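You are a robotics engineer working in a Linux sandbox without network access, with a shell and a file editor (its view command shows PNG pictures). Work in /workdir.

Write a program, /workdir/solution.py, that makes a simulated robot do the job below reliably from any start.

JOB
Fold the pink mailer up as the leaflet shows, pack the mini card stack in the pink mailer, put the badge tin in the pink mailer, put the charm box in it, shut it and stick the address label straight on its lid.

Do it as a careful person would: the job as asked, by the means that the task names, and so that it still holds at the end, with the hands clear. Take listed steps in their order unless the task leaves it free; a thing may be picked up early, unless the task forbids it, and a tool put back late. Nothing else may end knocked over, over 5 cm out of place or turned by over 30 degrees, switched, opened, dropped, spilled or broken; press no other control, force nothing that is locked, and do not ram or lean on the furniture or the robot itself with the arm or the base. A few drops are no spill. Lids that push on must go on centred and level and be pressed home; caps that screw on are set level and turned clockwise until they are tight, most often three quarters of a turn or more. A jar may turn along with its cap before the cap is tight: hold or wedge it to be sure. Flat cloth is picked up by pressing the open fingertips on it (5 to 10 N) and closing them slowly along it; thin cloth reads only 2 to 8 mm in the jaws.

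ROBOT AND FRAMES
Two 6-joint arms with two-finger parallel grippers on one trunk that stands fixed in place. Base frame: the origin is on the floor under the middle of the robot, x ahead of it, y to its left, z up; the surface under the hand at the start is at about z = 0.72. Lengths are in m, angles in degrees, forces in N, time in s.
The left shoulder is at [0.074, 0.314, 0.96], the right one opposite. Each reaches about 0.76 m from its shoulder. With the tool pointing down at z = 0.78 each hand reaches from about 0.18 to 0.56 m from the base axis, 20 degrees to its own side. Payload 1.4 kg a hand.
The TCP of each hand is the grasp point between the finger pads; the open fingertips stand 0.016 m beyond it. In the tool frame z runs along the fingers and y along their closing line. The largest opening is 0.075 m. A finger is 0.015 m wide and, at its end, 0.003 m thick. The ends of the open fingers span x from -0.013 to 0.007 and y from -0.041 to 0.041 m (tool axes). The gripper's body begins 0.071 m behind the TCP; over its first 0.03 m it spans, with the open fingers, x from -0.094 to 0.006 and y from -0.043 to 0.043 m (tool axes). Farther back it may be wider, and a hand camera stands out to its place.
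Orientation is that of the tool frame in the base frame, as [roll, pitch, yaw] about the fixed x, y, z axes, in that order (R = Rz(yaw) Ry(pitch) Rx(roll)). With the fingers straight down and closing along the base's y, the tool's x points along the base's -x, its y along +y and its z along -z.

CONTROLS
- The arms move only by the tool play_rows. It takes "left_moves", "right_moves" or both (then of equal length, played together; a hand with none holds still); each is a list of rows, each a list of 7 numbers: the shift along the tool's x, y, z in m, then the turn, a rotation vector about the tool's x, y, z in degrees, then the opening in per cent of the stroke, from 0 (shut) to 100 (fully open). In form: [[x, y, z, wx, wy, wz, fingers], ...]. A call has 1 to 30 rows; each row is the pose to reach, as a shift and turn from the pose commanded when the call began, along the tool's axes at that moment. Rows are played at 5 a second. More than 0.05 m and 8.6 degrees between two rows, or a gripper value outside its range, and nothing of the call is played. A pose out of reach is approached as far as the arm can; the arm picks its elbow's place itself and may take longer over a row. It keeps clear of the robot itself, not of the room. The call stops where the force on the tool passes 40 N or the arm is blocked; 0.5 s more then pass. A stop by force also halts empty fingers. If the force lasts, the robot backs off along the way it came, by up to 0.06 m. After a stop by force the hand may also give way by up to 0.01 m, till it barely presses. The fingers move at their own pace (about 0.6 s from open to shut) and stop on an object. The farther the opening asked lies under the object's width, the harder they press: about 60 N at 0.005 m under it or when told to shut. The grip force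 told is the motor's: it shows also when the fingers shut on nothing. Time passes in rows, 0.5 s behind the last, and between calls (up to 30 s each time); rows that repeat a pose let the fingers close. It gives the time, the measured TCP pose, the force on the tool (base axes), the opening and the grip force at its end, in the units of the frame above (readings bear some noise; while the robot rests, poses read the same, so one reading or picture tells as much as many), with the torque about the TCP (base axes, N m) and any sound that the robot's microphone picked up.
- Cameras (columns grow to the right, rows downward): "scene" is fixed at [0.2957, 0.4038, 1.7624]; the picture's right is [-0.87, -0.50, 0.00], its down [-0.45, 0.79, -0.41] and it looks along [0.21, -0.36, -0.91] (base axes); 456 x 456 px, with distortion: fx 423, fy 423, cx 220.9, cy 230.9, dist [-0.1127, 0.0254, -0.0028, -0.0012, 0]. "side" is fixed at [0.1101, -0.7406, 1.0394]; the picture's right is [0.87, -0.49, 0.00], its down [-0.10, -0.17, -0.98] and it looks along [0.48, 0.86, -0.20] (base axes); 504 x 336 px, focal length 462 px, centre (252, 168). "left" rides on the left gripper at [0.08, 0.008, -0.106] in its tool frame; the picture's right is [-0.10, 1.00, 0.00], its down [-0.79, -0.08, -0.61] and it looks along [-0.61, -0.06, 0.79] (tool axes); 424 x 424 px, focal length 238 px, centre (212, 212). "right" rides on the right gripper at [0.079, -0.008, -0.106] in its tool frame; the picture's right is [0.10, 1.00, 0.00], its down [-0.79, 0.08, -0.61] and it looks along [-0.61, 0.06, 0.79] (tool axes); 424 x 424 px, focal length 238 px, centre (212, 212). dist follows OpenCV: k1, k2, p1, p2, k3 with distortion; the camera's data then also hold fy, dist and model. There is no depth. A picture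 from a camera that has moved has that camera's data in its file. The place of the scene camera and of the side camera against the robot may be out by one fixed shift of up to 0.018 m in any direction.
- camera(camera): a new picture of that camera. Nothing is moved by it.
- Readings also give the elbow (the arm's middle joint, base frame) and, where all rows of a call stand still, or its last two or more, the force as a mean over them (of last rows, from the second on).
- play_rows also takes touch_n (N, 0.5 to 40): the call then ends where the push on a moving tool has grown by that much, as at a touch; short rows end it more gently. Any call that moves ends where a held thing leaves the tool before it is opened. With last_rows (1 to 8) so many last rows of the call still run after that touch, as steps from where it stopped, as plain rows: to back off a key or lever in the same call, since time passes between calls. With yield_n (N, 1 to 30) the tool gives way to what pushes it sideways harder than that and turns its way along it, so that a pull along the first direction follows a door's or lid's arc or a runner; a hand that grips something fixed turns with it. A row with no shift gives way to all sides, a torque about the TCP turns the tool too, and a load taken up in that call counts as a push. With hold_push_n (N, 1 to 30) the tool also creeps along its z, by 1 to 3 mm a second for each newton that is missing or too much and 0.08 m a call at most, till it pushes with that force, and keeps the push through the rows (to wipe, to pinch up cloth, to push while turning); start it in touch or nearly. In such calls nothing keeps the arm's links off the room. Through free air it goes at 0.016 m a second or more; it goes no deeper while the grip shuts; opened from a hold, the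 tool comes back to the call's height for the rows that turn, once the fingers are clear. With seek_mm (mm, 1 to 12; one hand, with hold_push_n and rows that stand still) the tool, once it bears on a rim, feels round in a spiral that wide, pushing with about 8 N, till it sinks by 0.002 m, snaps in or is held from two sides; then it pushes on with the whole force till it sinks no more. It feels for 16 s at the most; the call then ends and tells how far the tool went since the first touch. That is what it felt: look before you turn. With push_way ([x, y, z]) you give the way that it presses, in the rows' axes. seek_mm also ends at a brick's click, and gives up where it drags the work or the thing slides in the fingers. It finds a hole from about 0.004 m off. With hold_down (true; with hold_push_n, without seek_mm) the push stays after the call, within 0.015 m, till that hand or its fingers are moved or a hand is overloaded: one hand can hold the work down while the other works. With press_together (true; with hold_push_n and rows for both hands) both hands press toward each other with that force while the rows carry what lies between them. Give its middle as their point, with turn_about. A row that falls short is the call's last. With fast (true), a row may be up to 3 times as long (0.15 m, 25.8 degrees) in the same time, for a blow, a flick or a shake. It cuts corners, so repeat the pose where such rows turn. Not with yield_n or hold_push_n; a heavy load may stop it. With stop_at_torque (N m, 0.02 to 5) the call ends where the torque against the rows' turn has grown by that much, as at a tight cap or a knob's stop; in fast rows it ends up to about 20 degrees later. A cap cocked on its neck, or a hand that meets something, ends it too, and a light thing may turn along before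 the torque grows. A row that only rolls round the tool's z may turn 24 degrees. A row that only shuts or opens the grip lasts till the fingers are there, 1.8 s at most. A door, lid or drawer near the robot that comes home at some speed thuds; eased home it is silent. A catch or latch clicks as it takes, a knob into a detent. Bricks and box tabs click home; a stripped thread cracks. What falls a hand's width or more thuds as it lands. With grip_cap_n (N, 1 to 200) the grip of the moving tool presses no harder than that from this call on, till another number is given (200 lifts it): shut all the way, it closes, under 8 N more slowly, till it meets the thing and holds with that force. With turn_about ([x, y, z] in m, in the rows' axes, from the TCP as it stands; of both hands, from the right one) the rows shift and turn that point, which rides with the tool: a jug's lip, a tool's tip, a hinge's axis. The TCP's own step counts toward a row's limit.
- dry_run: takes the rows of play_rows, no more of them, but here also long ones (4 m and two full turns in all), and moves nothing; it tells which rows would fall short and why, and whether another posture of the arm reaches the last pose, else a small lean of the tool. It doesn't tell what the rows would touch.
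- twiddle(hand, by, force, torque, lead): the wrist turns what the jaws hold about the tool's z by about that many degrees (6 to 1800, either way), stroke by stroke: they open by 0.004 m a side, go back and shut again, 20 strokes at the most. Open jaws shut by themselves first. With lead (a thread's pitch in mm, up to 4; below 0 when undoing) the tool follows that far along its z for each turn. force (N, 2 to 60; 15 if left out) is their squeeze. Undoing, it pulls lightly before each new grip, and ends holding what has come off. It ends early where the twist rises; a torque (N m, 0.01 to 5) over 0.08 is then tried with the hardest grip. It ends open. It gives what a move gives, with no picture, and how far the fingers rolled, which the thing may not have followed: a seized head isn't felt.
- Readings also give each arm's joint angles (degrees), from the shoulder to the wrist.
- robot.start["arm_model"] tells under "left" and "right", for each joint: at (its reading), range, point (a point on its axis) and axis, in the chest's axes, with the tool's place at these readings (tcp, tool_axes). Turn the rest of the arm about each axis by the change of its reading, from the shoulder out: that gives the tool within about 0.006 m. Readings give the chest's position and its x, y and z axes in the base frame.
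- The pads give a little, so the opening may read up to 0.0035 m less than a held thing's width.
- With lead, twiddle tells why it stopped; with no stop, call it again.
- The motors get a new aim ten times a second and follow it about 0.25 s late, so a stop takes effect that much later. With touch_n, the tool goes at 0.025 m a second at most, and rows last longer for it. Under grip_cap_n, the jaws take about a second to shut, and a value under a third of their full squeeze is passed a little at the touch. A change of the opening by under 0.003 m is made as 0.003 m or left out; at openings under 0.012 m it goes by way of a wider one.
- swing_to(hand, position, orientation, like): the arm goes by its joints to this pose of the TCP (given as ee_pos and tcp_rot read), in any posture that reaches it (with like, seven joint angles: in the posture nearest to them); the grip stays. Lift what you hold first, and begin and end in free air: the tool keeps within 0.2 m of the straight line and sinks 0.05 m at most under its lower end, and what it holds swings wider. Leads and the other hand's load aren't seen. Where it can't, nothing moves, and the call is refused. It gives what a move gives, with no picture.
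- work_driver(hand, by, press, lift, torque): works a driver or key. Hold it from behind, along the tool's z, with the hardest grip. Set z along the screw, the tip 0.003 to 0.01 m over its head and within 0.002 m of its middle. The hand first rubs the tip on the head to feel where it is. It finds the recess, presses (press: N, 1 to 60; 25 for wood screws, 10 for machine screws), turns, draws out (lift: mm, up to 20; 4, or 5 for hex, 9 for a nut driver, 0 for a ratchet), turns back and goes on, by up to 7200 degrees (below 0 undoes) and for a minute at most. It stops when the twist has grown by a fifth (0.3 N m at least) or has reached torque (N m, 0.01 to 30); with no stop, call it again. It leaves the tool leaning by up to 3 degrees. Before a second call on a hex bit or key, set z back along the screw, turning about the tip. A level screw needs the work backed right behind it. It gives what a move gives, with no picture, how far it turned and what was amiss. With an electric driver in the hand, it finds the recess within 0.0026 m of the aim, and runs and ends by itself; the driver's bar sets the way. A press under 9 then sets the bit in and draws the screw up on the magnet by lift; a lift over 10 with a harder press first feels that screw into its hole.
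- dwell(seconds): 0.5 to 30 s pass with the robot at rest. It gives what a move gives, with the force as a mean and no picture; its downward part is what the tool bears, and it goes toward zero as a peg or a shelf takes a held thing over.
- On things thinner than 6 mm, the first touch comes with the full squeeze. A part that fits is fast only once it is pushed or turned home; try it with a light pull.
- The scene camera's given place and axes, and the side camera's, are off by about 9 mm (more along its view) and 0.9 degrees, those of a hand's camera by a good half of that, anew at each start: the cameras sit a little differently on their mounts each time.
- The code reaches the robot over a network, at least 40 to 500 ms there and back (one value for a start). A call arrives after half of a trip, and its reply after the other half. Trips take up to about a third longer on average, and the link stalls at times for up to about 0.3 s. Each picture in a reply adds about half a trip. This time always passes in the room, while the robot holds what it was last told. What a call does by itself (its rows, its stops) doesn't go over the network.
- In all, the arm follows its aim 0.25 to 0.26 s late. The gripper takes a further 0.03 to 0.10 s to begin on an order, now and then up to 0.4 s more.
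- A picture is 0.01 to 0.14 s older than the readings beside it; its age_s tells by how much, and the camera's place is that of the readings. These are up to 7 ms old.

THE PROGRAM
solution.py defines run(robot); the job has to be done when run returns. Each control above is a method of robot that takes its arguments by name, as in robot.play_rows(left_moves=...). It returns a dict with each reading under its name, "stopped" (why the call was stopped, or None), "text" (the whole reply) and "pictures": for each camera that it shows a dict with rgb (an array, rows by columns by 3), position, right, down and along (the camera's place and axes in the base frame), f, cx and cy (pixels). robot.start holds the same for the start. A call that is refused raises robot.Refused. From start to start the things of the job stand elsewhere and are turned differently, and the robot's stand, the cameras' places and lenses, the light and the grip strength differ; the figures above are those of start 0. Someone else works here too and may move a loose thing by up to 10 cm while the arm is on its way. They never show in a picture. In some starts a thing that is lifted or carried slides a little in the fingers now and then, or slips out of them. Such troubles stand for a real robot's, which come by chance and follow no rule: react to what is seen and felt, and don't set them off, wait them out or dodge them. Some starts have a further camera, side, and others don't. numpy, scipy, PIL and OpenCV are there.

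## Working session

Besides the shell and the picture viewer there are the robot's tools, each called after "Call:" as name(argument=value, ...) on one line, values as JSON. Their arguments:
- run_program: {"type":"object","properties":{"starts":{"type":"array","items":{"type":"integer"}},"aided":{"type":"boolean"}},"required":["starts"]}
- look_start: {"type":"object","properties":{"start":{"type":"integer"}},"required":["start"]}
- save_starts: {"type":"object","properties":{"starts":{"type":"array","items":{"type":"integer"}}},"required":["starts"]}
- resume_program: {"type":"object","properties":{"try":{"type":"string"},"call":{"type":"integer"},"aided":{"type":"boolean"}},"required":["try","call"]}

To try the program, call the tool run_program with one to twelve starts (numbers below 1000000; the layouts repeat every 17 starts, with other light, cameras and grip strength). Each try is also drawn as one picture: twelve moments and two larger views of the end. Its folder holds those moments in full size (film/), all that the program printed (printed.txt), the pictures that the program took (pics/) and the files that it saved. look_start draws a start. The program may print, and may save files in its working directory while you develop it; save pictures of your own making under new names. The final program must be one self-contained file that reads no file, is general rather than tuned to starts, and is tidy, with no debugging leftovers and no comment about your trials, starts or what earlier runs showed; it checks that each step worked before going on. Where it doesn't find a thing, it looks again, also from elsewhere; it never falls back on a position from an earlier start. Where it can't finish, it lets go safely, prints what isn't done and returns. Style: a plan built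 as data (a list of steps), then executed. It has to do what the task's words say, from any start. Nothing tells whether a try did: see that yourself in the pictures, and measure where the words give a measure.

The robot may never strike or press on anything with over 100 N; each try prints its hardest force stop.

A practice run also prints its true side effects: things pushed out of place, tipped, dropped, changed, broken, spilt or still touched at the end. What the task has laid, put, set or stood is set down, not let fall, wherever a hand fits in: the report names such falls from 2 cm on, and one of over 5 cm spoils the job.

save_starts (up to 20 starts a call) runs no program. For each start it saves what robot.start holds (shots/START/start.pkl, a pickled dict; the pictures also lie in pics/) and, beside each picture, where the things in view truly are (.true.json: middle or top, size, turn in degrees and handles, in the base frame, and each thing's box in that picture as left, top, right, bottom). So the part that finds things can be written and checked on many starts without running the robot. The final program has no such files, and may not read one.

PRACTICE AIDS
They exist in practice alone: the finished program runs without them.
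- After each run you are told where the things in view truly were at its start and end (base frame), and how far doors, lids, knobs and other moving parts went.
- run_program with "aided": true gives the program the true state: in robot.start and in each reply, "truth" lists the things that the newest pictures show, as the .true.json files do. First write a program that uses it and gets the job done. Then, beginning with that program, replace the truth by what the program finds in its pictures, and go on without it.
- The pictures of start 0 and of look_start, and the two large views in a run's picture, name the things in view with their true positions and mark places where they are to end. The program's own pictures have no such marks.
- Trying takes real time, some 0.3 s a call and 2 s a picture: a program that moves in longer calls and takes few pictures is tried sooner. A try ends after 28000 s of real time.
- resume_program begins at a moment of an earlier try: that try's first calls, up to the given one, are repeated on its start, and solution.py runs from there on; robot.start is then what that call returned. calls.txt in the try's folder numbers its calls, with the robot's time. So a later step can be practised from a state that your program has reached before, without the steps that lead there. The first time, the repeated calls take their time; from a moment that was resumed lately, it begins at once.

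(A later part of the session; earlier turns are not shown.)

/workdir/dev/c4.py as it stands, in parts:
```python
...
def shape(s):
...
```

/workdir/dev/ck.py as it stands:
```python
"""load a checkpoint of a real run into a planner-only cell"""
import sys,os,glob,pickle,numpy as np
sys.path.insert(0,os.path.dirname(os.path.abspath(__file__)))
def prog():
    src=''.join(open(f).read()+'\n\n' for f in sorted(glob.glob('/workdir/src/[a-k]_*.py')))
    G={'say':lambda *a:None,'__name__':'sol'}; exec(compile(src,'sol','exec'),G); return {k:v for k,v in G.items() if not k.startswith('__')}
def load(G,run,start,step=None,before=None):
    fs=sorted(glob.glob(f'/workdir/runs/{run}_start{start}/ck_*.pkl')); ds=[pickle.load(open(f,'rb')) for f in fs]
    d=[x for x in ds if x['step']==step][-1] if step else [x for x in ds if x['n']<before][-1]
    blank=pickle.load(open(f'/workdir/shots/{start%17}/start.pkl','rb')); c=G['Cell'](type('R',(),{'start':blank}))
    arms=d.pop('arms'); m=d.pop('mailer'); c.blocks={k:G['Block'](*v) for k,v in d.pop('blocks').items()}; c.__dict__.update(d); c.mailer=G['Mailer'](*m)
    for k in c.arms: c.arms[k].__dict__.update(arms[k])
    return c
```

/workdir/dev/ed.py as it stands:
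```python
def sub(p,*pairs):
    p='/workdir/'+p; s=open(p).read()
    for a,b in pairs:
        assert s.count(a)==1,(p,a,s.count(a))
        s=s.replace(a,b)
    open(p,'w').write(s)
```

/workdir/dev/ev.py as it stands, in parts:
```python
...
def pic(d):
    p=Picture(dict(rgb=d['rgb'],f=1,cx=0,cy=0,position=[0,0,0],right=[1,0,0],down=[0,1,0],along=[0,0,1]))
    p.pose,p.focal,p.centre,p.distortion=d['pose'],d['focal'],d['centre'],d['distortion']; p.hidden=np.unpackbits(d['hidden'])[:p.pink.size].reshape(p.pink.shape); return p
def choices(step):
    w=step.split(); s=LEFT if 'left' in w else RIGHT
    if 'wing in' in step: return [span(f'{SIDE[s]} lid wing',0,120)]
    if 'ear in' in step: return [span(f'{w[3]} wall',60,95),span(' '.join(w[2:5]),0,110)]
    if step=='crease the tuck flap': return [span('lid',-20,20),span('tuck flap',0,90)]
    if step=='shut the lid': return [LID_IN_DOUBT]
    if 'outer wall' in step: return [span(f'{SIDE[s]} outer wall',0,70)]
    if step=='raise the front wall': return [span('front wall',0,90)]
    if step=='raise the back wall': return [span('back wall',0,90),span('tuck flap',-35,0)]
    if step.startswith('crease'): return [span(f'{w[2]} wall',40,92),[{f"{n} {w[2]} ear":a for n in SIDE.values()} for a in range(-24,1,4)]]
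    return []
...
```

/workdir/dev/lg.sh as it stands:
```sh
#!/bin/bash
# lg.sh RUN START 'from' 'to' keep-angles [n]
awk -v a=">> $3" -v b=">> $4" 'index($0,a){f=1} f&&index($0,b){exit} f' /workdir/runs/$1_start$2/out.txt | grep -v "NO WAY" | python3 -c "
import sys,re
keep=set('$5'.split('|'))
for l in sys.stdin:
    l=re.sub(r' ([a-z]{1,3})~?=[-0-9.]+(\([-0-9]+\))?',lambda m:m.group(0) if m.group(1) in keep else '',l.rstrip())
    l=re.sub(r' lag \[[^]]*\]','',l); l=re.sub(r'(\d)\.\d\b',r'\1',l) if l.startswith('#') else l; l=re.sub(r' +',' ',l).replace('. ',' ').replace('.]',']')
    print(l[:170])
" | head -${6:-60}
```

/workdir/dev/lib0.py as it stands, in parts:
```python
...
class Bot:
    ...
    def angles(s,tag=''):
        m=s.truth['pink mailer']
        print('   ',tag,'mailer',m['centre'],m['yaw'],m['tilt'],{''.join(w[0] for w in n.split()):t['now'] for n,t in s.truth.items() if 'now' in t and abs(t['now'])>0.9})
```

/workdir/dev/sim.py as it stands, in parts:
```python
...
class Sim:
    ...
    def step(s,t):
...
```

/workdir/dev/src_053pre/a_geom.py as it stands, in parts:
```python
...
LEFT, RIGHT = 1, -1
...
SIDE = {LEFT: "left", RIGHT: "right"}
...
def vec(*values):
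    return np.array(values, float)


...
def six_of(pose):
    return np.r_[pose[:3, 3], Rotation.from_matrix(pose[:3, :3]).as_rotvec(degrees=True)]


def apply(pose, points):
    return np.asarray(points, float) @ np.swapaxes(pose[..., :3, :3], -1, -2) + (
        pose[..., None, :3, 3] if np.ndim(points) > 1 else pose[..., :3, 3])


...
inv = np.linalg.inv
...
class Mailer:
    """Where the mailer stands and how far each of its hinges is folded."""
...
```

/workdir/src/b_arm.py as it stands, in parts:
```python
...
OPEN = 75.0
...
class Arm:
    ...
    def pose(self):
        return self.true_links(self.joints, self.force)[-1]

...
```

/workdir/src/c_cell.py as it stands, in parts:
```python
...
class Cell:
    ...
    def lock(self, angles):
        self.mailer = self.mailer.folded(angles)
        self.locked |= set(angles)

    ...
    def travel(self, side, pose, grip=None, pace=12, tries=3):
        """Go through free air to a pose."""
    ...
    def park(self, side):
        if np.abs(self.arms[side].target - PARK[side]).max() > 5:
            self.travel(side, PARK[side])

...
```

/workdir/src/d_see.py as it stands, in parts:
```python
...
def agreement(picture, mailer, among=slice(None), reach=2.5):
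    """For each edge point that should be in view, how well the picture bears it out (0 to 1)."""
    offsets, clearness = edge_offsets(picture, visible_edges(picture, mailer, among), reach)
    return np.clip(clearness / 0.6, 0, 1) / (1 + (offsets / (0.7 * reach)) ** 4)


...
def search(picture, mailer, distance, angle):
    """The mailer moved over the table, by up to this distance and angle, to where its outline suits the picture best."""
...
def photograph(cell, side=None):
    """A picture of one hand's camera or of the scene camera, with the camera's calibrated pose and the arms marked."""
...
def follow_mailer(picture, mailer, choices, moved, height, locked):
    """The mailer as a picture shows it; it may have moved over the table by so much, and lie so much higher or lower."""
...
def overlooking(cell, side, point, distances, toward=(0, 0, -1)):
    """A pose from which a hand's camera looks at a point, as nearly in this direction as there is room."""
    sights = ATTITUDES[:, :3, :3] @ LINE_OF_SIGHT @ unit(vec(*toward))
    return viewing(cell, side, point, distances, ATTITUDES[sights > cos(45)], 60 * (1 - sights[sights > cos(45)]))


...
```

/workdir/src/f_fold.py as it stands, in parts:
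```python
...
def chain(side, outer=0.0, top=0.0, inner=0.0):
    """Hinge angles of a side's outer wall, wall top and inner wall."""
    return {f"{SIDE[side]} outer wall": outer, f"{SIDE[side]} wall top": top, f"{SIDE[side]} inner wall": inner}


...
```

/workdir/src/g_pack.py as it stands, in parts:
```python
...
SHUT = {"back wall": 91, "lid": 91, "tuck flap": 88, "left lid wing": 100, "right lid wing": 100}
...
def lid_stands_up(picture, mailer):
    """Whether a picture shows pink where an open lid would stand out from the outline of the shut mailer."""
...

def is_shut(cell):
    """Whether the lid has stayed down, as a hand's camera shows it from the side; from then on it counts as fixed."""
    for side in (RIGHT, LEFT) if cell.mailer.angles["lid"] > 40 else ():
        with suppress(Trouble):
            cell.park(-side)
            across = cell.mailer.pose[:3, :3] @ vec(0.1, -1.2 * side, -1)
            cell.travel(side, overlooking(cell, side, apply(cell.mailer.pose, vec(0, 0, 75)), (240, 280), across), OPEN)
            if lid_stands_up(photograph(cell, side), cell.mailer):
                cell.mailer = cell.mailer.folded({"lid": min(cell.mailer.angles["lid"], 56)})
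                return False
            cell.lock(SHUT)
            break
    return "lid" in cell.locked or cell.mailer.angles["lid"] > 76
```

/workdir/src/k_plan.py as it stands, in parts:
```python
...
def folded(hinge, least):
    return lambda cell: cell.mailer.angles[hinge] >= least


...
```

```bash
cd /workdir/dev; cat > e_tmp.py <<'E'
from ed import sub
sub('src/g_pack.py',
('''def is_shut(cell):
    """Whether the lid has stayed down, as a hand's camera shows it from the side; from then on it counts as fixed."""
    for side in (RIGHT, LEFT) if cell.mailer.angles["lid"] > 40 else ():
        with suppress(Trouble):
            cell.park(-side)
            across = cell.mailer.pose[:3, :3] @ vec(0.1, -1.2 * side, -1)
            cell.travel(side, overlooking(cell, side, apply(cell.mailer.pose, vec(0, 0, 75)), (240, 280), across), OPEN)
            if lid_stands_up(photograph(cell, side), cell.mailer):
                cell.mailer = cell.mailer.folded({"lid": min(cell.mailer.angles["lid"], 56)})
                return False
            cell.lock(SHUT)
            break
    return "lid" in cell.locked or cell.mailer.angles["lid"] > 76''','''def is_shut(cell):
    """Whether the lid has stayed down, as a hand's camera shows it from the side; from then on it counts as fixed."""
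    lid = cell.mailer.angles["lid"]
    shut = lid > 76
    for side in (RIGHT, LEFT) if lid > 40 else ():
        with suppress(Trouble):
            cell.park(-side)
            across = cell.mailer.pose[:3, :3] @ vec(0.1, -1.2 * side, -1)
            cell.travel(side, overlooking(cell, side, apply(cell.mailer.pose, vec(0, 0, 75)), (240, 280), across), OPEN)
            shut = not lid_stands_up(photograph(cell, side), cell.mailer)
            break
    if shut:
        cell.lock(SHUT)
    else:
        cell.mailer = cell.mailer.folded({"lid": min(lid, 56)})
    return shut'''))
E
timeout 60 python3 e_tmp.py; cd ..; cat dev/full.sh; (T=560 dev/full.sh "{'TRIES':2}" 0 12 > /tmp/full.out 2>&1 &) ; for s in 49 37 50; do echo "== $s"; dev/lg.sh 052 $s 'fold the left front ear' 'fold the left back' 'fw|lfe|bw' 400 | grep -v "lift_off" | cut -c1-140 | awk '/^>>/{n++} n==1' | tail -12; done
```

```text
#!/bin/bash
# full.sh "G-dict" layouts... : whole flow on the mock, 2 at a time; logs in /tmp/full_N.txt
cd /workdir; G=$1; shift
printf "%s\n" "$@" | xargs -P2 -I{} sh -c "timeout ${T:-270} python3 dev/loc2.py {} x_dev.py y1.py film=0 \"G=$G\" mu_table=.45 mu_finger=.7 > /tmp/full_{}.txt 2>&1"
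for l in "$@"; do echo -n "$l: "; awk '/^>>/{s=$0; sub(/>> /,"",s); sub(/ \[.*/,"",s)} /slide [0-9]/{n++} /TROUBLE/{t=$0; sub(/ *TROUBLE /,"",t); gsub(/the /,"",t); printf "[%s: %s] ", s, substr(t,1,40)} /SOUND/{printf "<%s> ", s} /Error/{print} / done /{t1=$2} /^near/{h=$0; sub(/.*hits/,"",h)} END{print "END",s,t1,"slides",n}' /tmp/full_$l.txt | tr -d "'"; done
== 49
#361 t891 hold:7 tip[ 2 -13 5] err[2 1 0] F[-2 -1 25] w0 | [394 -55 721] 4 0 fw=69 lfe=-1 bw=72
 look #364 71 0.86 d[-0.9 -0.6 0.9 0.5 1.3 0.3] moved[-1.1 -2 -0.2]
#365 t899 fold_ear:4 tip[-85 119 11] err[-1 1 -0] F[0 1 3] w0 | [395 -55 721] 4 0 fw=69 lfe=-1 bw=72
#366 t904 fold_ear:5 tip[-55 66 11] err[-17 9 -12] F[-1 2 2] w0 | [395 -55 721] 4 0 fw=92 lfe=20 bw=72
#368 t914 fold_ear:7 tip[-44 98 23] err[-16 -0 -4] F[-0 -2 -2] w0 | [396 -55 721] 3 0 fw=92 lfe=23 bw=72
 thread left 0.3s room 17 effort 0 {} 55/-65/12
 look #374 145 0.96 d[-0.5 1.1 0.3 0 1.1 0.1] moved[ 2.4 1.6 -1.2] fw=81(82) lfe=18(17)
 TROUBLE it has not come out as it should
#374 t928 then | [396 -55 721] 3 0 fw=82 lfe=17 bw=72
 look #376 276 0.93 d[-0 0.3 0.3 0.1 1 0.2] moved[ 0.5 -0.8 0.1]
 thread right 0.3s room 32 effort 0 {} 116/-34/24
 look #379 116 0.93 d[ 0.9 3.1 0.6 -0.2 0.7 0.3] moved[0.9 2.8 0.1]
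== 37
#288 t689 hold:7 tip[-15 -15 4] err[ 0 -0 -0 ] F[-0 -2 26] w0 | [ 366 -133 721] 9 0 bw=73 fw=73 lfe=-0
 look #291 89 0.92 d[-2.5 -2.6 0.5 0.1 0.5 -0.7] moved[-1.3 -3.3 -0.6]
#292 t697 fold_ear:4 tip[-85 120 13] err[-0 1 -0] F[0 1 2 ] w0 | [ 366 -133 721] 9 0 bw=73 fw=73 lfe=-0
#293 t702 fold_ear:5 tip[-54 72 6] err[-17 15 -16] F[-2 4 0] w0 | [ 366 -134 721] 9 0 bw=73 fw=90 lfe=20
#295 t712 fold_ear:7 tip[-42 99 22] err[-16 1 -4] F[-0 -3 -2] w0 | [ 368 -133 721] 8 0 bw=73 fw=90 lfe=16
 thread left 0.2s room 10 effort 0 {} 51/-69/12
 look #301 148 0.96 d[-1 -0.6 0.6 -0.1 0.4 -0.7] moved[ 3.4 1.8 -1 ] fw=82(82) lfe=8(8)
 TROUBLE it has not come out as it should
#301 t726 then | [ 368 -133 721] 8 0 bw=73 fw=82 lfe=8
 look #303 272 0.96 d[-0.5 -0.7 0.6 -0.1 0.5 -0.4] moved[ 0.5 -0.1 0.2] lfe=10(8)
 thread right 0.3s room 43 effort 0 {} 112/-38/24
 look #306 122 0.92 d[-0.6 1.3 -0.2 0.1 0.5 -0.3] moved[-0.1 2 0.2]
== 50
 thread left 0.7s room 20 effort 17 {'beam': (-6, 0), 'mailer': (-2, 2)} -100/-100/48 -120/-100/48
 thread right 1.0s room 47 effort 8 {} 0/30/24
 thread left 0.1s room 14 effort 0 {} -91/-57/18 -86/-51/18
 thread right 0.1s room 42 effort 0 {} 90/-0/10 95/5/10
 look #293 126 0.82 d[-3.4 0.5 1.2 -0.3 -0.7 0 ] moved[ 0 -1 -0.4] fw=81(77)
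#294 t676 slide:12 tip[ -31 -101 91] err[-2 0 -2] F[ 0 -0 -1] w40 | [ 370 -115 721] 20 0 bw=74 fw=78 lfe=-0
 look #296 130 0.81 d[-3.5 2 1.4 -0.4 -0.4 -0.1] moved[-5.9 4.5 0.4]
 TROUBLE the arms cannot get at the work
#296 t678 then | [ 370 -115 721] 20 0 bw=74 fw=78 lfe=-0
 look #300 253 0.96 d[-1.1 1 1.5 -0.3 -0.4 -0.1] moved[ 2.4 -1 0 ]
 thread right 0.3s room 27 effort 0 {} -100/40/24
 look #303 119 0.88 d[-1.9 0.1 -0.1 -0.2 -0.3 -0 ] moved[-0.8 -0.8 0.1] fw=79(78)
```

```bash
cd /workdir; dev/lg.sh 052 47 'shut the lid' 'lay the label' 'l|tf|bw' 400 | grep -v "thread\|lift_off" | cut -c1-150 | head -16; dev/lg.sh 052 42 'roll the left' 'raise the right' 'fw|bw|lfe|lbe|low|lwt|liw' 400 | grep -v "thread\|lift_off" | cut -c1-165 | head -64
```

```text
>> shut the lid [58 min, cpu 190 s]
 look #602 104 0.77 d[-0.5 -4.9 1.1 0.6 2.8 0.3] moved[-1 -3 -0.1]
#603 t1393 hold:7 tip[56 8 42] err[-2 0 -4] F[-1 1 0] w0 | [418 -47 721] 8 0 bw=90 l=-0 tf~=59
 look #607 69 0.72 d[-9.9 7.2 2 0.4 2.3 0.1] moved[-10.3 12.3 -0.2] tf=59(59)
 WRONG [-9.9 7.2 2 0.4 2.3 0.1]
#608 t1400 shut_lid:5 tip[ 70 -11 235] err[ 1 -1 -1] F[ 5 -0 2] w75 | [418 -47 721] 8 0 bw=90 l=-0 tf=59
#609 t1402 shut_lid:5 tip[ 70 -10 193] err[-0 -0 -3] F[3 0 0] w75 | [418 -47 721] 8 0 bw=90 l=-0 tf=59
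#610 t1403 shut_lid:5 tip[ 64 -9 183] err[ 1 0 -0] F[4 0 1] w75 | [418 -47 721] 8 0 bw=90 l=1 tf=59
#611 t1404 shut_lid:5 tip[ 49 -9 175] err[ 2 0 -2] F[3 0 2 ] w75 | [418 -47 721] 8 0 bw=91 l=7 tf=66
#612 t1406 shut_lid:5 tip[ 40 -9 164] err[ 1 1 -1] F[ 3 -0 2] w75 | [418 -47 721] 8 0 bw=91 l=11 tf=82
#613 t1407 shut_lid:5 tip[ 28 -11 145] err[-6 -1 -3] F[2 0 2] w75 | [418 -47 721] 8 0 bw=91 l=6 tf=106
#614 t1408 shut_lid:5 tip[ 17 -16 130] err[ 1 -6 -10] F[3 0 0] w44 | [399 -47 722] 5 0 bw=90 l=-3 tf=53
 STOP #615 stopped in row 3 (right hand): the held thing left the tool; the commanded pose is now the measured one []
#617 t1411 shut_lid:5 tip[ 25 -16 147] err[0 0 0] F[-0 0 0] w36 | [407 -33 721] -9 0 bw=91 l=-0 tf=36
#618 t1412 shut_lid:5 tip[ 12 -11 135] err[13 -1 5] F[ 1 -1 7 ] w36 | [404 -33 721] -8 0 bw=91 l=4 tf=33
#619 t1414 shut_lid:5 tip[ 5 -10 133] err[20 -0 17] F[ 2 -0 5 ] w35 | [404 -33 723] -8 1 bw=91 l=11 tf=40
>> roll the left inner wall in [42 min, cpu 159 s]
 look #442 73 0.90 d[ 0.4 -0.7 0.1 0.3 0.5 0.3] moved[ 1.4 -0.3 -0 ] fw=89(81)
 WRONG {'fw': (89, 80.9)}
#443 t1111 hold:7 tip[-44 -23 57] err[ 8 6 14] F[-0 -1 14] w21 | [ 395 -176 721] -2 0 fw=93 lfe=90 low~=42 bw=70 lwt~=1 liw~=1 lbe=88
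 look #447 173 0.83 d[-2.2 -2.8 2.5 -0.4 0.5 0.7] moved[-2 -2.9 -5.6] fw=93(93)
 WRONG {'rfe': (89, 108.7)}
#448 t1120 straighten_back:3 tip[125 67 138] err[-1 1 -5] F[ 2 -0 -0] w0 | [ 395 -176 721] -2 0 fw=93 lfe=90 low~=42 bw=70 lwt~=1 liw~=1 lbe=88
#449 t1124 straighten_back:4 tip[ 46 66 151 ] err[-0 0 -3] F[ 4 -1 -1] w0 | [ 395 -176 721] -2 0 fw=93 lfe~=90 low~=42 bw=93 lwt~=1 liw~=1 lbe=88
#450 t1128 straighten_back:5 tip[141 121 164] err[ 0 0 -0] F[-6 0 -1] w0 | [ 395 -176 721] -2 0 fw=93 lfe=90 low~=42 bw=87 lwt~=1 liw~=1 lbe~=88
 look #453 138 0.87 d[-1.4 -3.3 0.9 -0.3 0.6 -0 ] moved[ 0.8 -0.5 -0.8]
 WRONG {'rfe': (89, 109.4)}
#454 t1136 knead:4 tip[-21 194 65] err[-1 0 -0] F[-3 2 1] w12 | [ 395 -176 721] -2 0 fw=93 lfe~=90 low=41 bw=87 lwt=1 liw=1 lbe~=88
#455 t1138 knead:5 tip[-21 184 75 ] err[-1 1 -2] F[ 0 0 -1] w12 | [ 395 -176 721] -2 0 fw=93 lfe=90 low=44 bw=87 lwt=1 liw=1 lbe~=88
#456 t1139 knead:5 tip[-21 152 91] err[-1 -0 -1] F[-0 0 -1] w12 | [ 395 -176 721] -2 0 fw=93 lfe=90 low=59 bw=87 lwt=2 liw=1 lbe~=88
#457 t1141 knead:5 tip[-20 121 98 ] err[-0 -0 0] F[-1 1 0] w12 | [ 395 -176 721] -2 0 fw=93 lfe=90 low=75 bw=87 lwt=2 liw=2 lbe=88
#458 t1142 knead:5 tip[-20 101 94] err[-0 -1 2] F[-2 3 1 ] w25 | [ 395 -176 721] -2 0 fw=93 lfe=90 low=89 bw=87 lwt=3 liw=3 lbe=89
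#459 t1143 knead:7 tip[-20 94 88] err[-0 -2 1] F[ 3 0 -0] w41 | [ 395 -176 721] -2 0 fw=93 lfe=90 low=90 bw=87 lwt=13 liw=10 lbe=90
#460 t1144 knead:7 tip[-19 85 79] err[ 0 -4 3] F[-3 3 2] w58 | [ 395 -176 721] -2 0 fw=93 lfe=90 low=90 bw=87 lwt=30 liw=13 lbe=90
#461 t1146 knead:7 tip[-19 76 68] err[ 0 -5 3] F[-0 1 4] w54 | [ 395 -176 721] -2 0 fw=93 lfe=90 low=90 bw=87 lwt=50 liw=13 lbe=90
#462 t1147 knead:7 tip[-19 74 58] err[0 0 1 ] F[-0 3 5] w38 | [ 395 -176 721] -2 0 fw=93 lfe=90 low=90 bw=87 lwt=66 liw=25 lbe=90
#463 t1148 knead:7 tip[-19 75 60] err[ 1 0 10] F[-3 7 11 ] w34 | [ 395 -176 721] -2 0 fw=93 lfe=90 low=90 bw=87 lwt=66 liw=26 lbe=90
#464 t1150 knead:7 tip[-18 75 63 ] err[ 1 1 26] F[-4 8 11] w33 | [ 395 -176 721] -2 0 fw=93 lfe=90 low=90 bw=87 lwt=66 liw=26 lbe=90
#465 t1152 knead:7 tip[-18 73 65] err[ 1 -2 43] F[-3 3 14 ] w30 | [ 395 -176 721] -2 0 fw=93 lfe=90 low=90 bw=87 lwt=67 liw=25 lbe=90
#466 t1154 knead:12 tip[-14 73 65] err[ 5 -13 44] F[-3 4 11] w0 | [ 396 -177 721] -2 0 fw=93 lfe=90 low=90 bw~=87 lwt=70 liw=22 lbe=90
 STOP #467 stopped in row 7 (left hand): the arm was blocked; the commanded pose is now the measured one []
#469 t1157 knead:12 tip[-14 73 69] err[ 0 -0 1] F[ 0 -1 2] w0 | [ 400 -175 722] 2 0 fw=92 lfe=90 low=90 bw~=87 lwt=72 liw=19 lbe=89
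 TROUBLE a move ended early (stopped in row 7 (left hand): the arm was blocked; the commanded pose is now the measured one)
#469 t1157 then | [ 400 -175 722] 2 0 fw=92 lfe=90 low=90 bw~=87 lwt=72 liw=19 lbe=89
 look #475 178 0.95 d[ 0.9 -0.9 0.8 -0.2 0.6 -0.4] moved[7.2 5.6 4.7] fw=93(81) bw=86(85) low=48(50) lwt=0(40) liw=35(11)
 WRONG {'fw': (93, 81.3)}
 look #478 109 0.89 d[ 0.1 0.5 0.5 -1 0.4 -0.1] moved[-0.8 1.4 0.3] fw=93(81) low=51(50) lwt=10(40) liw=44(11)
 WRONG {'fw': (93, 81.3), 'lwt': (10, 40.1), 'liw': (44, 11.4)}
>> roll the left inner wall in [46 min, cpu 167 s]
 look #481 146 0.89 d[ 0.7 -0.4 0.5 0 -0 -0.4] moved[ 0.6 -0.9 -0.4] fw=81(81) lwt=10(40) liw=43(11)
#482 t1190 hold:7 tip[-54 -27 43] err[-1 2 0] F[-0 -0 15] w2 | [ 398 -173 722] 2 0 fw=88 lfe=90 low~=50 bw=84 lwt~=40 liw~=11 lbe=88
 look #485 136 0.83 d[-0.8 -2.5 2.7 -0.5 0.2 0.6] moved[-3.6 -2 0.1] lwt=10(40) liw=43(11)
#486 t1197 straighten_back:3 tip[ 94 66 152] err[-1 0 -0 ] F[0 1 0] w0 | [ 398 -173 722] 3 0 fw=88 lfe=90 low~=50 bw=84 lwt~=40 liw=11 lbe~=88
#487 t1200 straighten_back:4 tip[ 47 66 152 ] err[ 0 0 -2] F[ 3 -1 -0] w0 | [ 398 -173 722] 3 1 fw=89 lfe~=90 low~=50 bw=92 lwt=40 liw=11 lbe~=88
#488 t1204 straighten_back:5 tip[110 120 170] err[ 0 0 -2] F[ 3 -0 -1] w0 | [ 398 -173 722] 3 0 fw=88 lfe=90 low~=50 bw=87 lwt~=40 liw~=11 lbe~=88
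 look #491 159 0.88 d[-0.5 -3.3 0.7 -0.2 -0.1 -1 ] moved[ 0.4 -0.8 -0.6] lwt=10(40) liw=44(11)
 WRONG {'lwt': (10, 40.1), 'liw': (44, 11.3)}
#492 t1212 knead:4 tip[-20 136 72] err[-0 1 -1] F[-2 1 2] w49 | [ 398 -173 722] 3 0 fw=88 lfe=90 low=51 bw~=87 lwt=40 liw=11 lbe=88
#493 t1212 knead:5 tip[-19 132 72] err[ 0 0 -1 ] F[-1 2 2] w37 | [ 398 -173 722] 3 0 fw=88 lfe=90 low=52 bw~=87 lwt=40 liw=11 lbe=88
#494 t1214 knead:5 tip[-19 113 80] err[ 0 -0 0] F[-0 -0 -1] w31 | [ 398 -173 722] 3 0 fw=88 lfe=90 low=64 bw~=87 lwt=41 liw=12 lbe=88
#495 t1216 knead:5 tip[-20 95 82] err[-0 -1 0] F[-0 1 -1] w31 | [ 398 -173 722] 3 0 fw=88 lfe=90 low=75 bw~=87 lwt=44 liw=12 lbe=88
#496 t1217 knead:5 tip[-19 78 82] err[ 0 -3 2] F[-1 3 0 ] w34 | [ 398 -173 722] 3 0 fw=88 lfe=90 low=84 bw~=87 lwt=45 liw=12 lbe=89
#497 t1218 knead:7 tip[-19 75 83] err[ 0 -5 2] F[ 2 -1 -1] w34 | [ 398 -173 721] 3 0 fw=88 lfe=90 low=86 bw~=87 lwt=46 liw=12 lbe=89
#498 t1219 knead:7 tip[-13 65 83] err[ 6 -12 17] F[-0 2 6] w45 | [ 398 -173 721] 3 0 fw=88 lfe=90 low=90 bw~=87 lwt=61 liw=12 lbe=90
#499 t1221 knead:7 tip[-12 62 78] err[ 7 -12 26] F[-3 7 12] w45 | [ 398 -173 721] 2 0 fw=88 lfe=90 low=90 bw~=87 lwt=99 liw=12 lbe=91
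#500 t1222 knead:7 tip[-11 65 71] err[ 8 -10 27 ] F[-4 8 15] w32 | [ 398 -173 721] 2 0 fw=88 lfe=92 low=90 bw~=87 lwt=99 liw=12 lbe=92
#501 t1223 knead:7 tip[-10 55 60] err[ 9 -22 19] F[-1 2 5] w26 | [ 398 -173 721] 2 0 fw=88 lfe=91 low=90 bw=87 lwt=99 liw=27 lbe=90
#502 t1225 knead:7 tip[-10 50 56] err[ 9 -24 21] F[-1 1 3] w32 | [ 398 -173 721] 2 0 fw=88 lfe=90 low=90 bw=87 lwt=99 liw=29 lbe=90
#503 t1226 knead:7 tip[-10 51 44 ] err[ 10 -24 21] F[-1 2 4] w32 | [ 398 -173 721] 2 0 fw=88 lfe=90 low=90 bw=87 lwt=99 liw=48 lbe=90
#504 t1228 knead:12 tip[-13 65 33] err[ 6 -22 11] F[-0 2 1] w0 | [ 398 -173 721] 2 0 fw=88 lfe=90 low=90 bw=87 lwt=99 liw=51 lbe=90
#505 t1231 knead:12 tip[-14 59 6] err[ 5 -27 -12] F[ 2 -2 10] w0 | [ 398 -173 721] 2 0 fw=88 lfe=89 low=89 bw=87 lwt=98 liw=63 lbe=89
 SOUND #506 ['the left forearm leant on something, up to 5 N']
#506 t1233 knead:12 tip[-16 70 32] err[ 3 -16 11 ] F[-1 2 0 ] w0 | [ 397 -171 721] 3 0 fw=88 lfe=89 low=89 bw=87 lwt=96 liw=60 lbe=89
#507 t1236 knead:12 tip[-15 70 34] err[ 5 -17 13] F[ 2 -4 -1 ] w0 | [ 397 -171 721] 3 0 fw=88 lfe=89 low=89 bw=87 lwt=97 liw=56 lbe=89
#508 t1238 knead:12 tip[-17 61 5] err[ 2 -25 -13] F[-0 -0 10] w0 | [ 397 -171 721] 3 0 fw=88 lfe=89 low=89 bw=86 lwt=98 liw=64 lbe=89
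#509 t1241 knead:12 tip[-15 69 41] err[ 5 -18 19] F[-2 3 1] w0 | [ 397 -170 721] 3 0 fw=88 lfe=89 low=88 bw=86 lwt=89 liw=56 lbe=89
#510 t1243 knead:12 tip[-13 68 39] err[ 6 -19 18 ] F[ 1 -4 -0] w0 | [ 397 -170 721] 3 0 fw=88 lfe=89 low=88 bw=86 lwt=90 liw=54 lbe=89
#511 t1246 knead:12 tip[-17 62 5] err[ 2 -24 -13] F[ 0 -0 12] w0 | [ 397 -170 721] 3 0 fw=88 lfe=89 low=89 bw=86 lwt=98 liw=64 lbe=89
#512 t1248 knead:12 tip[-18 64 4] err[ 2 -23 -14] F[ 0 -1 8] w0 | [ 397 -169 721] 3 0 fw=88 lfe=89 low=89 bw=86 lwt=98 liw=64 lbe=89
#513 t1249 knead:14 tip[-20 67 6 ] err[ -0 -20 -12] F[ 1 -2 -3] w0 | [ 396 -169 722] 3 0 fw=88 lfe=89 low=89 bw=86 lwt=96 liw=66 lbe=89
```

```bash
cd /workdir; cat > /tmp/mv.py <<'E'
import re,glob,pickle,numpy as np
W=[]
for f in sorted(glob.glob('/workdir/runs/052_start*/out.txt')):
    s=f.split('/')[3][9:]; step=''; prev=''
    if s=='29': lim=423
    else: lim=9999
    for l in open(f):
        if l.startswith('>>'): step=l[3:l.index(' [')]
        m=re.search(r'look #(\d+) (\d+) (\S+) d\[([^\]]*)\] moved\[([^\]]*)\]',l)
        if m and int(m.group(1))<lim:
            d=np.array(m.group(4).split(),float); mv=np.array(m.group(5).split(),float); n=int(m.group(2)); a=float(m.group(3))
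            if a*n>.52*n+5 and (np.hypot(*d[:2])>6.5 or abs(d[2])>6.5 or abs(d[5])>3): print(s,m.group(1),step[:26],'|',prev,n,a,'d',d,'mv',mv)
        m=re.search(r'^#(\d+) t\d+ (\w+):',l)
        if m: prev=m.group(2)
        m=re.search(r'hold:7 .*err\[([^\]]*)\].* w(\S+)',l)
        if m and float(m.group(2))>.5: W.append((s,step[:14],float(m.group(2)),round(float(m.group(1).split()[2]))))
print(len(W),[w for w in W if w[2]>4 or abs(w[3])>5])
E
python3 /tmp/mv.py; cat /tmp/full.out
```

```text
24 633 press the label on | lift_off 74 0.81 d [ 0.1 -7.7 -5.2  0.1  0.9  0. ] mv [ 2.5 -7.5 -0.4]
26 586 shut the lid | lift_off 112 0.8 d [ 2.2 -3.4 -7.2 -0.4  0.9 -0.2] mv [ 3.8 -3.4  1.4]
47 543 fold the left wing in | hold 132 0.87 d [-5.8 -4.   2.  -0.5  1.1  0.1] mv [-3.7 -3.9 -0.7]
47 573 fold the right wing in | lift_off 72 0.74 d [-7.7 -0.9  0.8 -0.7  1.   1.3] mv [-5.8 -2.   0. ]
47 607 shut the lid | hold 69 0.72 d [-9.9  7.2  2.   0.4  2.3  0.1] mv [-10.3  12.3  -0.2]
47 658 shut the lid | hold 33 0.95 d [ 2.1 -0.4 10.3 -0.7  2.7  1.1] mv [-0.4  3.6 -1. ]
47 662 shut the lid | lift_off 76 0.94 d [ 1.9  0.2 10.3 -0.7  2.6  0.3] mv [-0.2  0.6 -0.8]
49 455 roll the left inner wall i | lift_off 129 0.7 d [-7.1  0.4  2.3  0.   0.8  0.1] mv [-6.7  0.7 -0.2]
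50 263 fold the right back ear in | slide 97 0.72 d [-1.1  8.1 -1.7 -0.3 -0.7 -0.2] mv [-10.9  -2.3  -1.2]
50 553 fold the left wing in | lift_off 132 0.85 d [-6.8 -0.2  2.6  0.7  3.7  0.4] mv [-5.6  1.8 -0.9]
75 [('26', 'roll the left ', 2.6, 8), ('42', 'raise the left', 2.5, 6), ('42', 'roll the left ', 21.7, 14), ('47', 'roll the left ', 2.6, 7), ('49', 'raise the left', 2.6, 9), ('49', 'roll the left ', 2.6, 8), ('49', 'roll the left ', 2.6, 6), ('55', 'roll the left ', 2.6, 8)]
```

```bash
cd /workdir/dev; cat > t3.py <<'E'
from ck import *
from ev import pic
import re
np.set_printoptions(precision=1,suppress=True,linewidth=200)
G=prog(); globals().update(G)
R=[]
for f in sorted(glob.glob('/workdir/runs/052_start*/out.txt')):
    s=f.split('/')[3][9:]; prev=''
    for l in open(f):
        if l.startswith('>>'): step=l[3:l.index(' [')]
        m=re.search(r'look #(\d+) ',l)
        if m and prev=='hold' and not(s=='29' and int(m.group(1))>423) and ('wing' in step or 'shut' in step or 'tuck' in step):
            prev=''; d=pickle.load(open(f[:-7]+'look_%04d.pkl'%int(m.group(1)),'rb')); p=pic(d); g,t=Mailer(*d['guess']),Mailer(*d['true'])
            if p.rgb.shape[0]==456: continue
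            locked={n for k in SIDE for n in (*chain(k),f'{SIDE[k]} front ear',f'{SIDE[k]} back ear')}|{'front wall','back wall'}
            o=[]
            for mv in (14.,6.):
                st=follow_mailer(p,g,[],mv,3.,locked); a=agreement(p,st); o.append(np.r_[six_of(inv(t.pose)@st.pose)[[0,1,2,5]],a.mean()])
            R.append(o+[np.r_[six_of(inv(t.pose)@g.pose)[[0,1,2,5]],0]])
            if 'shut' in step or np.abs(o[0]-o[1]).max()>2: print(s,m.group(1),step[:12],*R[-1])
        m=re.search(r'^#(\d+) t\d+ (\w+):',l)
        if m: prev=m.group(2)
R=np.array(R); print(len(R),np.sqrt((R**2).mean(0)))
E
timeout 300 python3 t3.py; cat /tmp/full.out; cd ..; awk 'length>140' src/[a-k]_*.py | wc -l;  awk 'length>150' src/[a-k]_*.py | wc -l
```

```text
22 559 shut the lid [ 0.4 -2.6  1.6  0.5  0.9] [ 0.4 -2.6  1.6  0.5  0.9] [ 1.7 -1.4  2.7  1.6  0. ]
24 565 shut the lid [ 0.9 -0.8  0.5 -0.1  0.8] [ 0.9 -0.8  0.5 -0.1  0.8] [ 2.5 -2.3 -0.7 -0.5  0. ]
26 562 shut the lid [ 0.7 -0.2  0.4  0.4  0.8] [ 0.7 -0.2  0.4  0.4  0.8] [-2.7 -2.4 -1.5  0.3  0. ]
37 587 shut the lid [ 0.4  1.5  2.5 -0.4  0.9] [ 0.4  1.5  2.5 -0.4  0.9] [0.5 1.8 1.8 0.9 0. ]
45 593 shut the lid [ 0.2 -2.9  2.5  0.1  0.9] [ 0.2 -2.9  2.5  0.1  0.9] [ 0.7 -3.   2.9 -0.2  0. ]
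47 607 shut the lid [-9.9  7.2  2.   0.1  0.7] [-6.8  3.3  3.1  0.5  0.7] [ 0.5 -5.1  1.1  0.3  0. ]
47 658 shut the lid [ 2.1 -0.4 10.3  1.1  1. ] [ 2.1 -0.4 10.3  1.1  1. ] [ 2.3 -3.9  2.5  2.   0. ]
47 674 shut the lid [-0.  -5.1  5.3  1.3  0.8] [-0.  -5.1  5.3  1.3  0.8] [-1.1 -6.4 -0.1  0.4  0. ]
49 682 shut the lid [-3.7  1.9  2.7  0.2  0.8] [-3.7  1.9  2.7  0.2  0.8] [-3.1  1.   2.7 -1.1  0. ]
50 581 crease the t [ 1.7  2.2  1.7 -1.2  0.7] [-2.6  1.3  0.4  1.3  0.7] [-3.2 -0.5  2.  -0.1  0. ]
50 603 shut the lid [ 1.4 -0.2  4.2 -0.8  0.9] [ 1.4 -0.2  4.2 -0.8  0.9] [ 1.3  0.5  3.3 -0.5  0. ]
55 553 shut the lid [ 0.2 -0.9  2.2  0.9  0.9] [ 0.2 -0.9  2.2  0.9  0.9] [ 3.3 -1.3  1.3  1.7  0. ]
40 [[2.3 2.3 2.9 0.7 0.8]
 [2.  2.1 2.9 0.7 0.8]
 [1.8 2.1 2.1 0.7 0. ]]
31
9
```

```bash
cd /workdir; sed -n 1,60p src/a_geom.py; sed -n 125,215p src/a_geom.py; cat src/e_things.py
```

```text
"""Fold the pink mailer, pack it, shut it and label it.

Lengths are in millimetres, angles in degrees, forces in newtons; poses are 4 x 4 matrices.
The mailer's own frame has x toward the lid, y to the left and z up from the table.
"""
from collections import Counter, namedtuple
from contextlib import suppress
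from functools import partial

import cv2
import numpy as np
from scipy.ndimage import map_coordinates
from scipy.optimize import least_squares
from scipy.spatial.transform import Rotation

TABLE = 720.0
CARD = 3.0
LEFT, RIGHT = 1, -1
FRONT, BACK = -1, 1
SIDE = {LEFT: "left", RIGHT: "right"}
END = {FRONT: "front", BACK: "back"}


class Trouble(Exception):
    """A step could not be carried out or did not have its effect."""


class OutOfReach(Trouble):
    """The robot ended a move to keep clear of itself or of a joint's end."""


class Slipped(Trouble):
    """The robot ended a move because its fingers lost touch with what they had between them."""


# ---------------------------------------------------------------- geometry

def vec(*values):
    return np.array(values, float)


def sin(angle):
    return np.sin(np.radians(angle))


def cos(angle):
    return np.cos(np.radians(angle))


def atan(y, x):
    return np.degrees(np.arctan2(y, x))


def wrap(angle, period=360):
    return (angle + period / 2) % period - period / 2


def unit(v):
    return v / np.linalg.norm(v, axis=-1, keepdims=True)

# ---------------------------------------------------------------- the mailer

Panel = namedtuple("Panel", "parent hinge outline")
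HALF_DEPTH, WALL_HEIGHT, LID_DEPTH = 51.5, 63.3, 99.8
EAR_HINGE, OUTER_HINGE, WING_HINGE = 84.9, 88.25, 77.3
CHAIN_END = 218.6


def mailer_panels():
    """Each panel's hinge on its parent, and its outline (out from the hinge, along the hinge)."""
    def strip(length, near, far=None):
        return [(0, -near), (length, -(far or near)), (length, far or near), (0, near)]

    def mirrored(outline, sign):
        return [(u, sign * v) for u, v in outline][::sign]

    ear = [(0, 3.3), (43, 3.3), (47, 7), (47, 44.8), (21.2, 59.7), (0, 59.7)]
    wing = [(0, 0.8), (12, 5.4), (24, 11.2), (38, 23.6), (53.4, 43.6), (53.4, 73.3), (0, 92.5)]
    tuck = [(0, -72.5), (38.5, -72.5), (50.5, -67.5), (55.5, -55.5), (55.5, 55.5), (50.5, 67.5), (38.5, 72.5), (0, 72.5)]
    table = [
        ("base", None, (0, 0, 0), [(u - HALF_DEPTH, v) for u, v in strip(2 * HALF_DEPTH, OUTER_HINGE)]),
        ("front wall", "base", (-HALF_DEPTH, 0, 180), strip(62.5, EAR_HINGE)),
        ("back wall", "base", (HALF_DEPTH, 0, 0), strip(WALL_HEIGHT, EAR_HINGE)),
        ("lid", "back wall", (WALL_HEIGHT, 0, 0), strip(LID_DEPTH, WING_HINGE)),
        ("tuck flap", "lid", (LID_DEPTH, 0, 0), tuck)]
    for s, side in SIDE.items():
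        table += [(f"{side} {end} ear", f"{end} wall", (0, e * s * EAR_HINGE, e * s * 90), mirrored(ear, -e * s))
                  for e, end in END.items()]
        table += [
            (f"{side} outer wall", "base", (0, s * OUTER_HINGE, s * 90), strip(63, 53)),
            (f"{side} wall top", f"{side} outer wall", (63, 0, 0), strip(7, 49)),
            (f"{side} inner wall", f"{side} wall top", (7, 0, 0), strip(60.4, 49, 46)),
            (f"{side} lid wing", "lid", (0, s * WING_HINGE, s * 90), mirrored(wing, -s))]
    return {name: Panel(parent, flat_pose(*hinge, z=0 if parent else CARD / 2), np.array(outline, float))
            for name, parent, hinge, outline in table}


PANELS = mailer_panels()


def beside(panel, points):
    """How far points, given in a panel's frame, lie outside its outline."""
    outline = PANELS[panel].outline
    normals = unit(np.roll(outline, -1, 0) - outline)[:, ::-1] * (1, -1)
    return np.max([points[..., 0] * a + points[..., 1] * b - (a * u + b * v) for (a, b), (u, v) in zip(normals, outline)], axis=0)


class Mailer:
    """Where the mailer stands and how far each of its hinges is folded."""

    def __init__(self, pose, angles=None):
        self.pose = pose
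        self.angles = {**dict.fromkeys(PANELS, 0.0), **(angles or {})}

    def folded(self, angles, pose=None):
        return Mailer(self.pose if pose is None else pose, {**self.angles, **angles})

    def frames(self):
        frames = {None: self.pose}
        for name, panel in PANELS.items():
            frames[name] = frames[panel.parent] @ panel.hinge @ turn(1, -self.angles[name])
        del frames[None]
        return frames

    def point(self, panel, out, along, above=0.0):
        """A point given on a panel; `above` counts from the card's middle toward its inner face."""
        return apply(self.frames()[panel], vec(out, along, above))

    def distance(self, points, without=()):
        nearest = np.full(points.shape[:-1], np.inf)
        for name, frame in self.frames().items():
            if name not in without:
                local = (points - frame[:3, 3]) @ frame[:3, :3]
                nearest = np.minimum(nearest, np.hypot(np.maximum(beside(name, local), 0), local[..., 2]))
        return nearest - CARD / 2


class Block:
    """An upright box that the arms have to keep clear of."""

    def __init__(self, pose, size):
        self.pose, self.size = pose, np.asarray(size, float)

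    def distance(self, points):
        """How far points lie from the box; inside it, how far they would have to go sideways to leave it, as less than nothing."""
        beyond = np.moveaxis(np.abs((points - self.pose[:3, 3]) @ self.pose[:3, :3]) - self.size / 2, -1, 0).copy()
        return np.linalg.norm(np.maximum(beyond, 0), axis=0) + np.minimum(beyond[:2].max(0), 0) * (beyond[2] < 0)
# ---------------------------------------------------------------- seeing the other things

Face = namedtuple("Face", "colours points outward sides", defaults=((1, -1),))
Thing = namedtuple("Thing", "faces size centre ranges")


def rim(corners, height, closed=True):
    """Points along an outline that runs anticlockwise, and their outward directions."""
    corners = np.array(corners, float)
    lines = list(zip(corners, np.roll(corners, -1, 0)))[:len(corners) - 1 + closed]
    gap = sum(np.linalg.norm(b - a) for a, b in lines) / 36
    spots = [(*(a + (b - a) * (k + 0.5) / n), height, *(unit(b - a)[::-1] * (1, -1)), 0)
             for a, b in lines for n in [max(round(np.linalg.norm(b - a) / gap), 1)] for k in range(n)]
    return np.split(np.array(spots), 2, axis=1)


def oblong(length, width, x=0.0):
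    return [(x + a * length / 2, b * width / 2) for a, b in ((-1, -1), (1, -1), (1, 1), (-1, 1))]


def disc(diameter):
    return [(cos(angle) * diameter / 2, sin(angle) * diameter / 2) for angle in range(0, 360, 15)]


MAT_TOP, FEEDER_TOP, ITEM_HEIGHT = 6.0, 75.0, 16.0
LABEL_LENGTH, LABEL_WIDTH = 78.0, 54.0
ANYWHERE = (330, 650, 90)
THINGS = {
    "mat": Thing([Face(("blue",), *rim(oblong(280, 180), MAT_TOP))], (280, 180, MAT_TOP), 0, ANYWHERE),
    "address label": Thing([Face(("white", "paper"), *rim(oblong(LABEL_LENGTH, LABEL_WIDTH), FEEDER_TOP)),
                            Face(("slate",), *rim([(-8, -59), (104, -59), (104, 59), (-8, 59)], FEEDER_TOP, False), (1, 0))],
                           (144, 118, FEEDER_TOP), 32, ANYWHERE),
    "leaflet": Thing([Face(("paper", "white", "red"), *rim([(50, 210), (0, 210), (0, -210), (50, -210)], 4, False), (1, 0)),
                      Face(("wood",), *rim([(0, 210), (0, -210)], 4, False), (-1, 1))], (160, 420, 300), 80, (220, 400, 25)),
    "table's edge": Thing([Face(("wood", "pink", "blue"), *rim([(0, 300), (0, -300)], 0, False))], (0, 0, 0), 0, (330, 0, 15)),
    "mini card stack": Thing([Face(("white", "paper", "teal"), *rim(oblong(85, 54), MAT_TOP + 11))],
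                             (85, 54, MAT_TOP + ITEM_HEIGHT), 0, (220, 220, 90)),
    "badge tin": Thing([Face(("yellow",), *rim(disc(42), MAT_TOP + ITEM_HEIGHT))], (52, 52, MAT_TOP + ITEM_HEIGHT), 0, (220, 220, 0)),
    "charm box": Thing([Face(("purple", "lilac"), *rim(oblong(62, 42), MAT_TOP + 9))], (62, 42, MAT_TOP + ITEM_HEIGHT), 0, (220, 220, 90))}
ITEMS = ("mini card stack", "badge tin", "charm box")


def likeness(picture, colours):
    """How surely each pixel has one of these colours rather than another one that there is to see."""
    apart = np.log(cv2.GaussianBlur(picture.rgb, (0, 0), 0.5) / picture.cast + 8)[..., None, :] - np.log(np.add(list(COLOURS.values()), 8))
    light = apart.mean(-1)
    squares = ((apart - light[..., None]) ** 2).sum(-1) / 0.12 ** 2 + (light / 0.35) ** 2
    odds = np.exp(squares.min(-1, keepdims=True) - squares)
    return np.where(picture.covered, 0.3, odds @ np.isin(list(COLOURS), colours) / odds.sum(-1)).astype(np.float32)


def locate(picture, thing, near, ranges, least=0.4):
    """Where a picture shows a thing, within ranges of x, y and heading from a pose; None if it is not made out there."""
    images = [likeness(picture, face.colours) for face in thing.faces]
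    radius = max(np.linalg.norm(thing.faces[0].points[:, :2], axis=1))
    pixel = np.linalg.norm(picture.eye - near[:3, 3]) / picture.focal[0]
    steps = np.geomspace(min(radius / 4, 16), pixel / 5, 5)

    def template(step):
        depth = np.clip(step, 1.6 * pixel, None) + 1.5
        return [(image, np.concatenate([face.points - depth * face.outward, face.points + depth * face.outward]),
                 np.repeat(face.sides, len(face.points)) / len(face.points)) for image, face in zip(images, thing.faces)]

    pose = scan(picture, near, ranges, steps, radius, template)
    rating = min(picture.at(image, picture.project(apply(pose, points))) @ weights for image, points, weights in template(pixel))
    return pose if rating > least else None


def note_place(cell, name, pose):
    thing = THINGS[name]
    if name in ITEMS and "mat" in cell.blocks:
        on_mat = cell.blocks["mat"].distance(vec(*pose[:2, 3], TABLE + 1)) < 0
        pose = flat_pose(*pose[:2, 3], heading_of(pose), TABLE - MAT_TOP * (not on_mat))
    cell.places[name] = pose
    if thing.size[2]:
        cell.blocks[name] = Block(pose @ shift(thing.centre, 0, thing.size[2] / 2), thing.size)


def survey(cell, picture, names):
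    """Find things in a picture of the whole table; tells which of them it does not show."""
    missing = []
    for name in names:
        thing, middle = THINGS[name], flat_pose({"leaflet": 740, "table's edge": 150}.get(name, 450), 0, 0)
        areas = [(middle, thing.ranges)]
        if name in ITEMS:
            areas = [(cell.places.get("mat", middle), thing.ranges), (middle @ shift(y=150), (250, 420, thing.ranges[2]))]
        pose = next((pose for area in areas for pose in [locate(picture, thing, *area)] if pose is not None), None)
        if pose is None:
            missing.append(name)
        else:
            note_place(cell, name, pose)
    return missing


def seek(cell, names):
    """Find things on the table, from as many places as it takes."""
    for picture in overviews(cell):
        names = survey(cell, picture, names)
        if not names:
            return
    raise Trouble(f"the {names[0]} is not seen")


def find_everything(cell):
    seek(cell, list(THINGS))
    calibrate(cell)
    seek(cell, list(THINGS))
```

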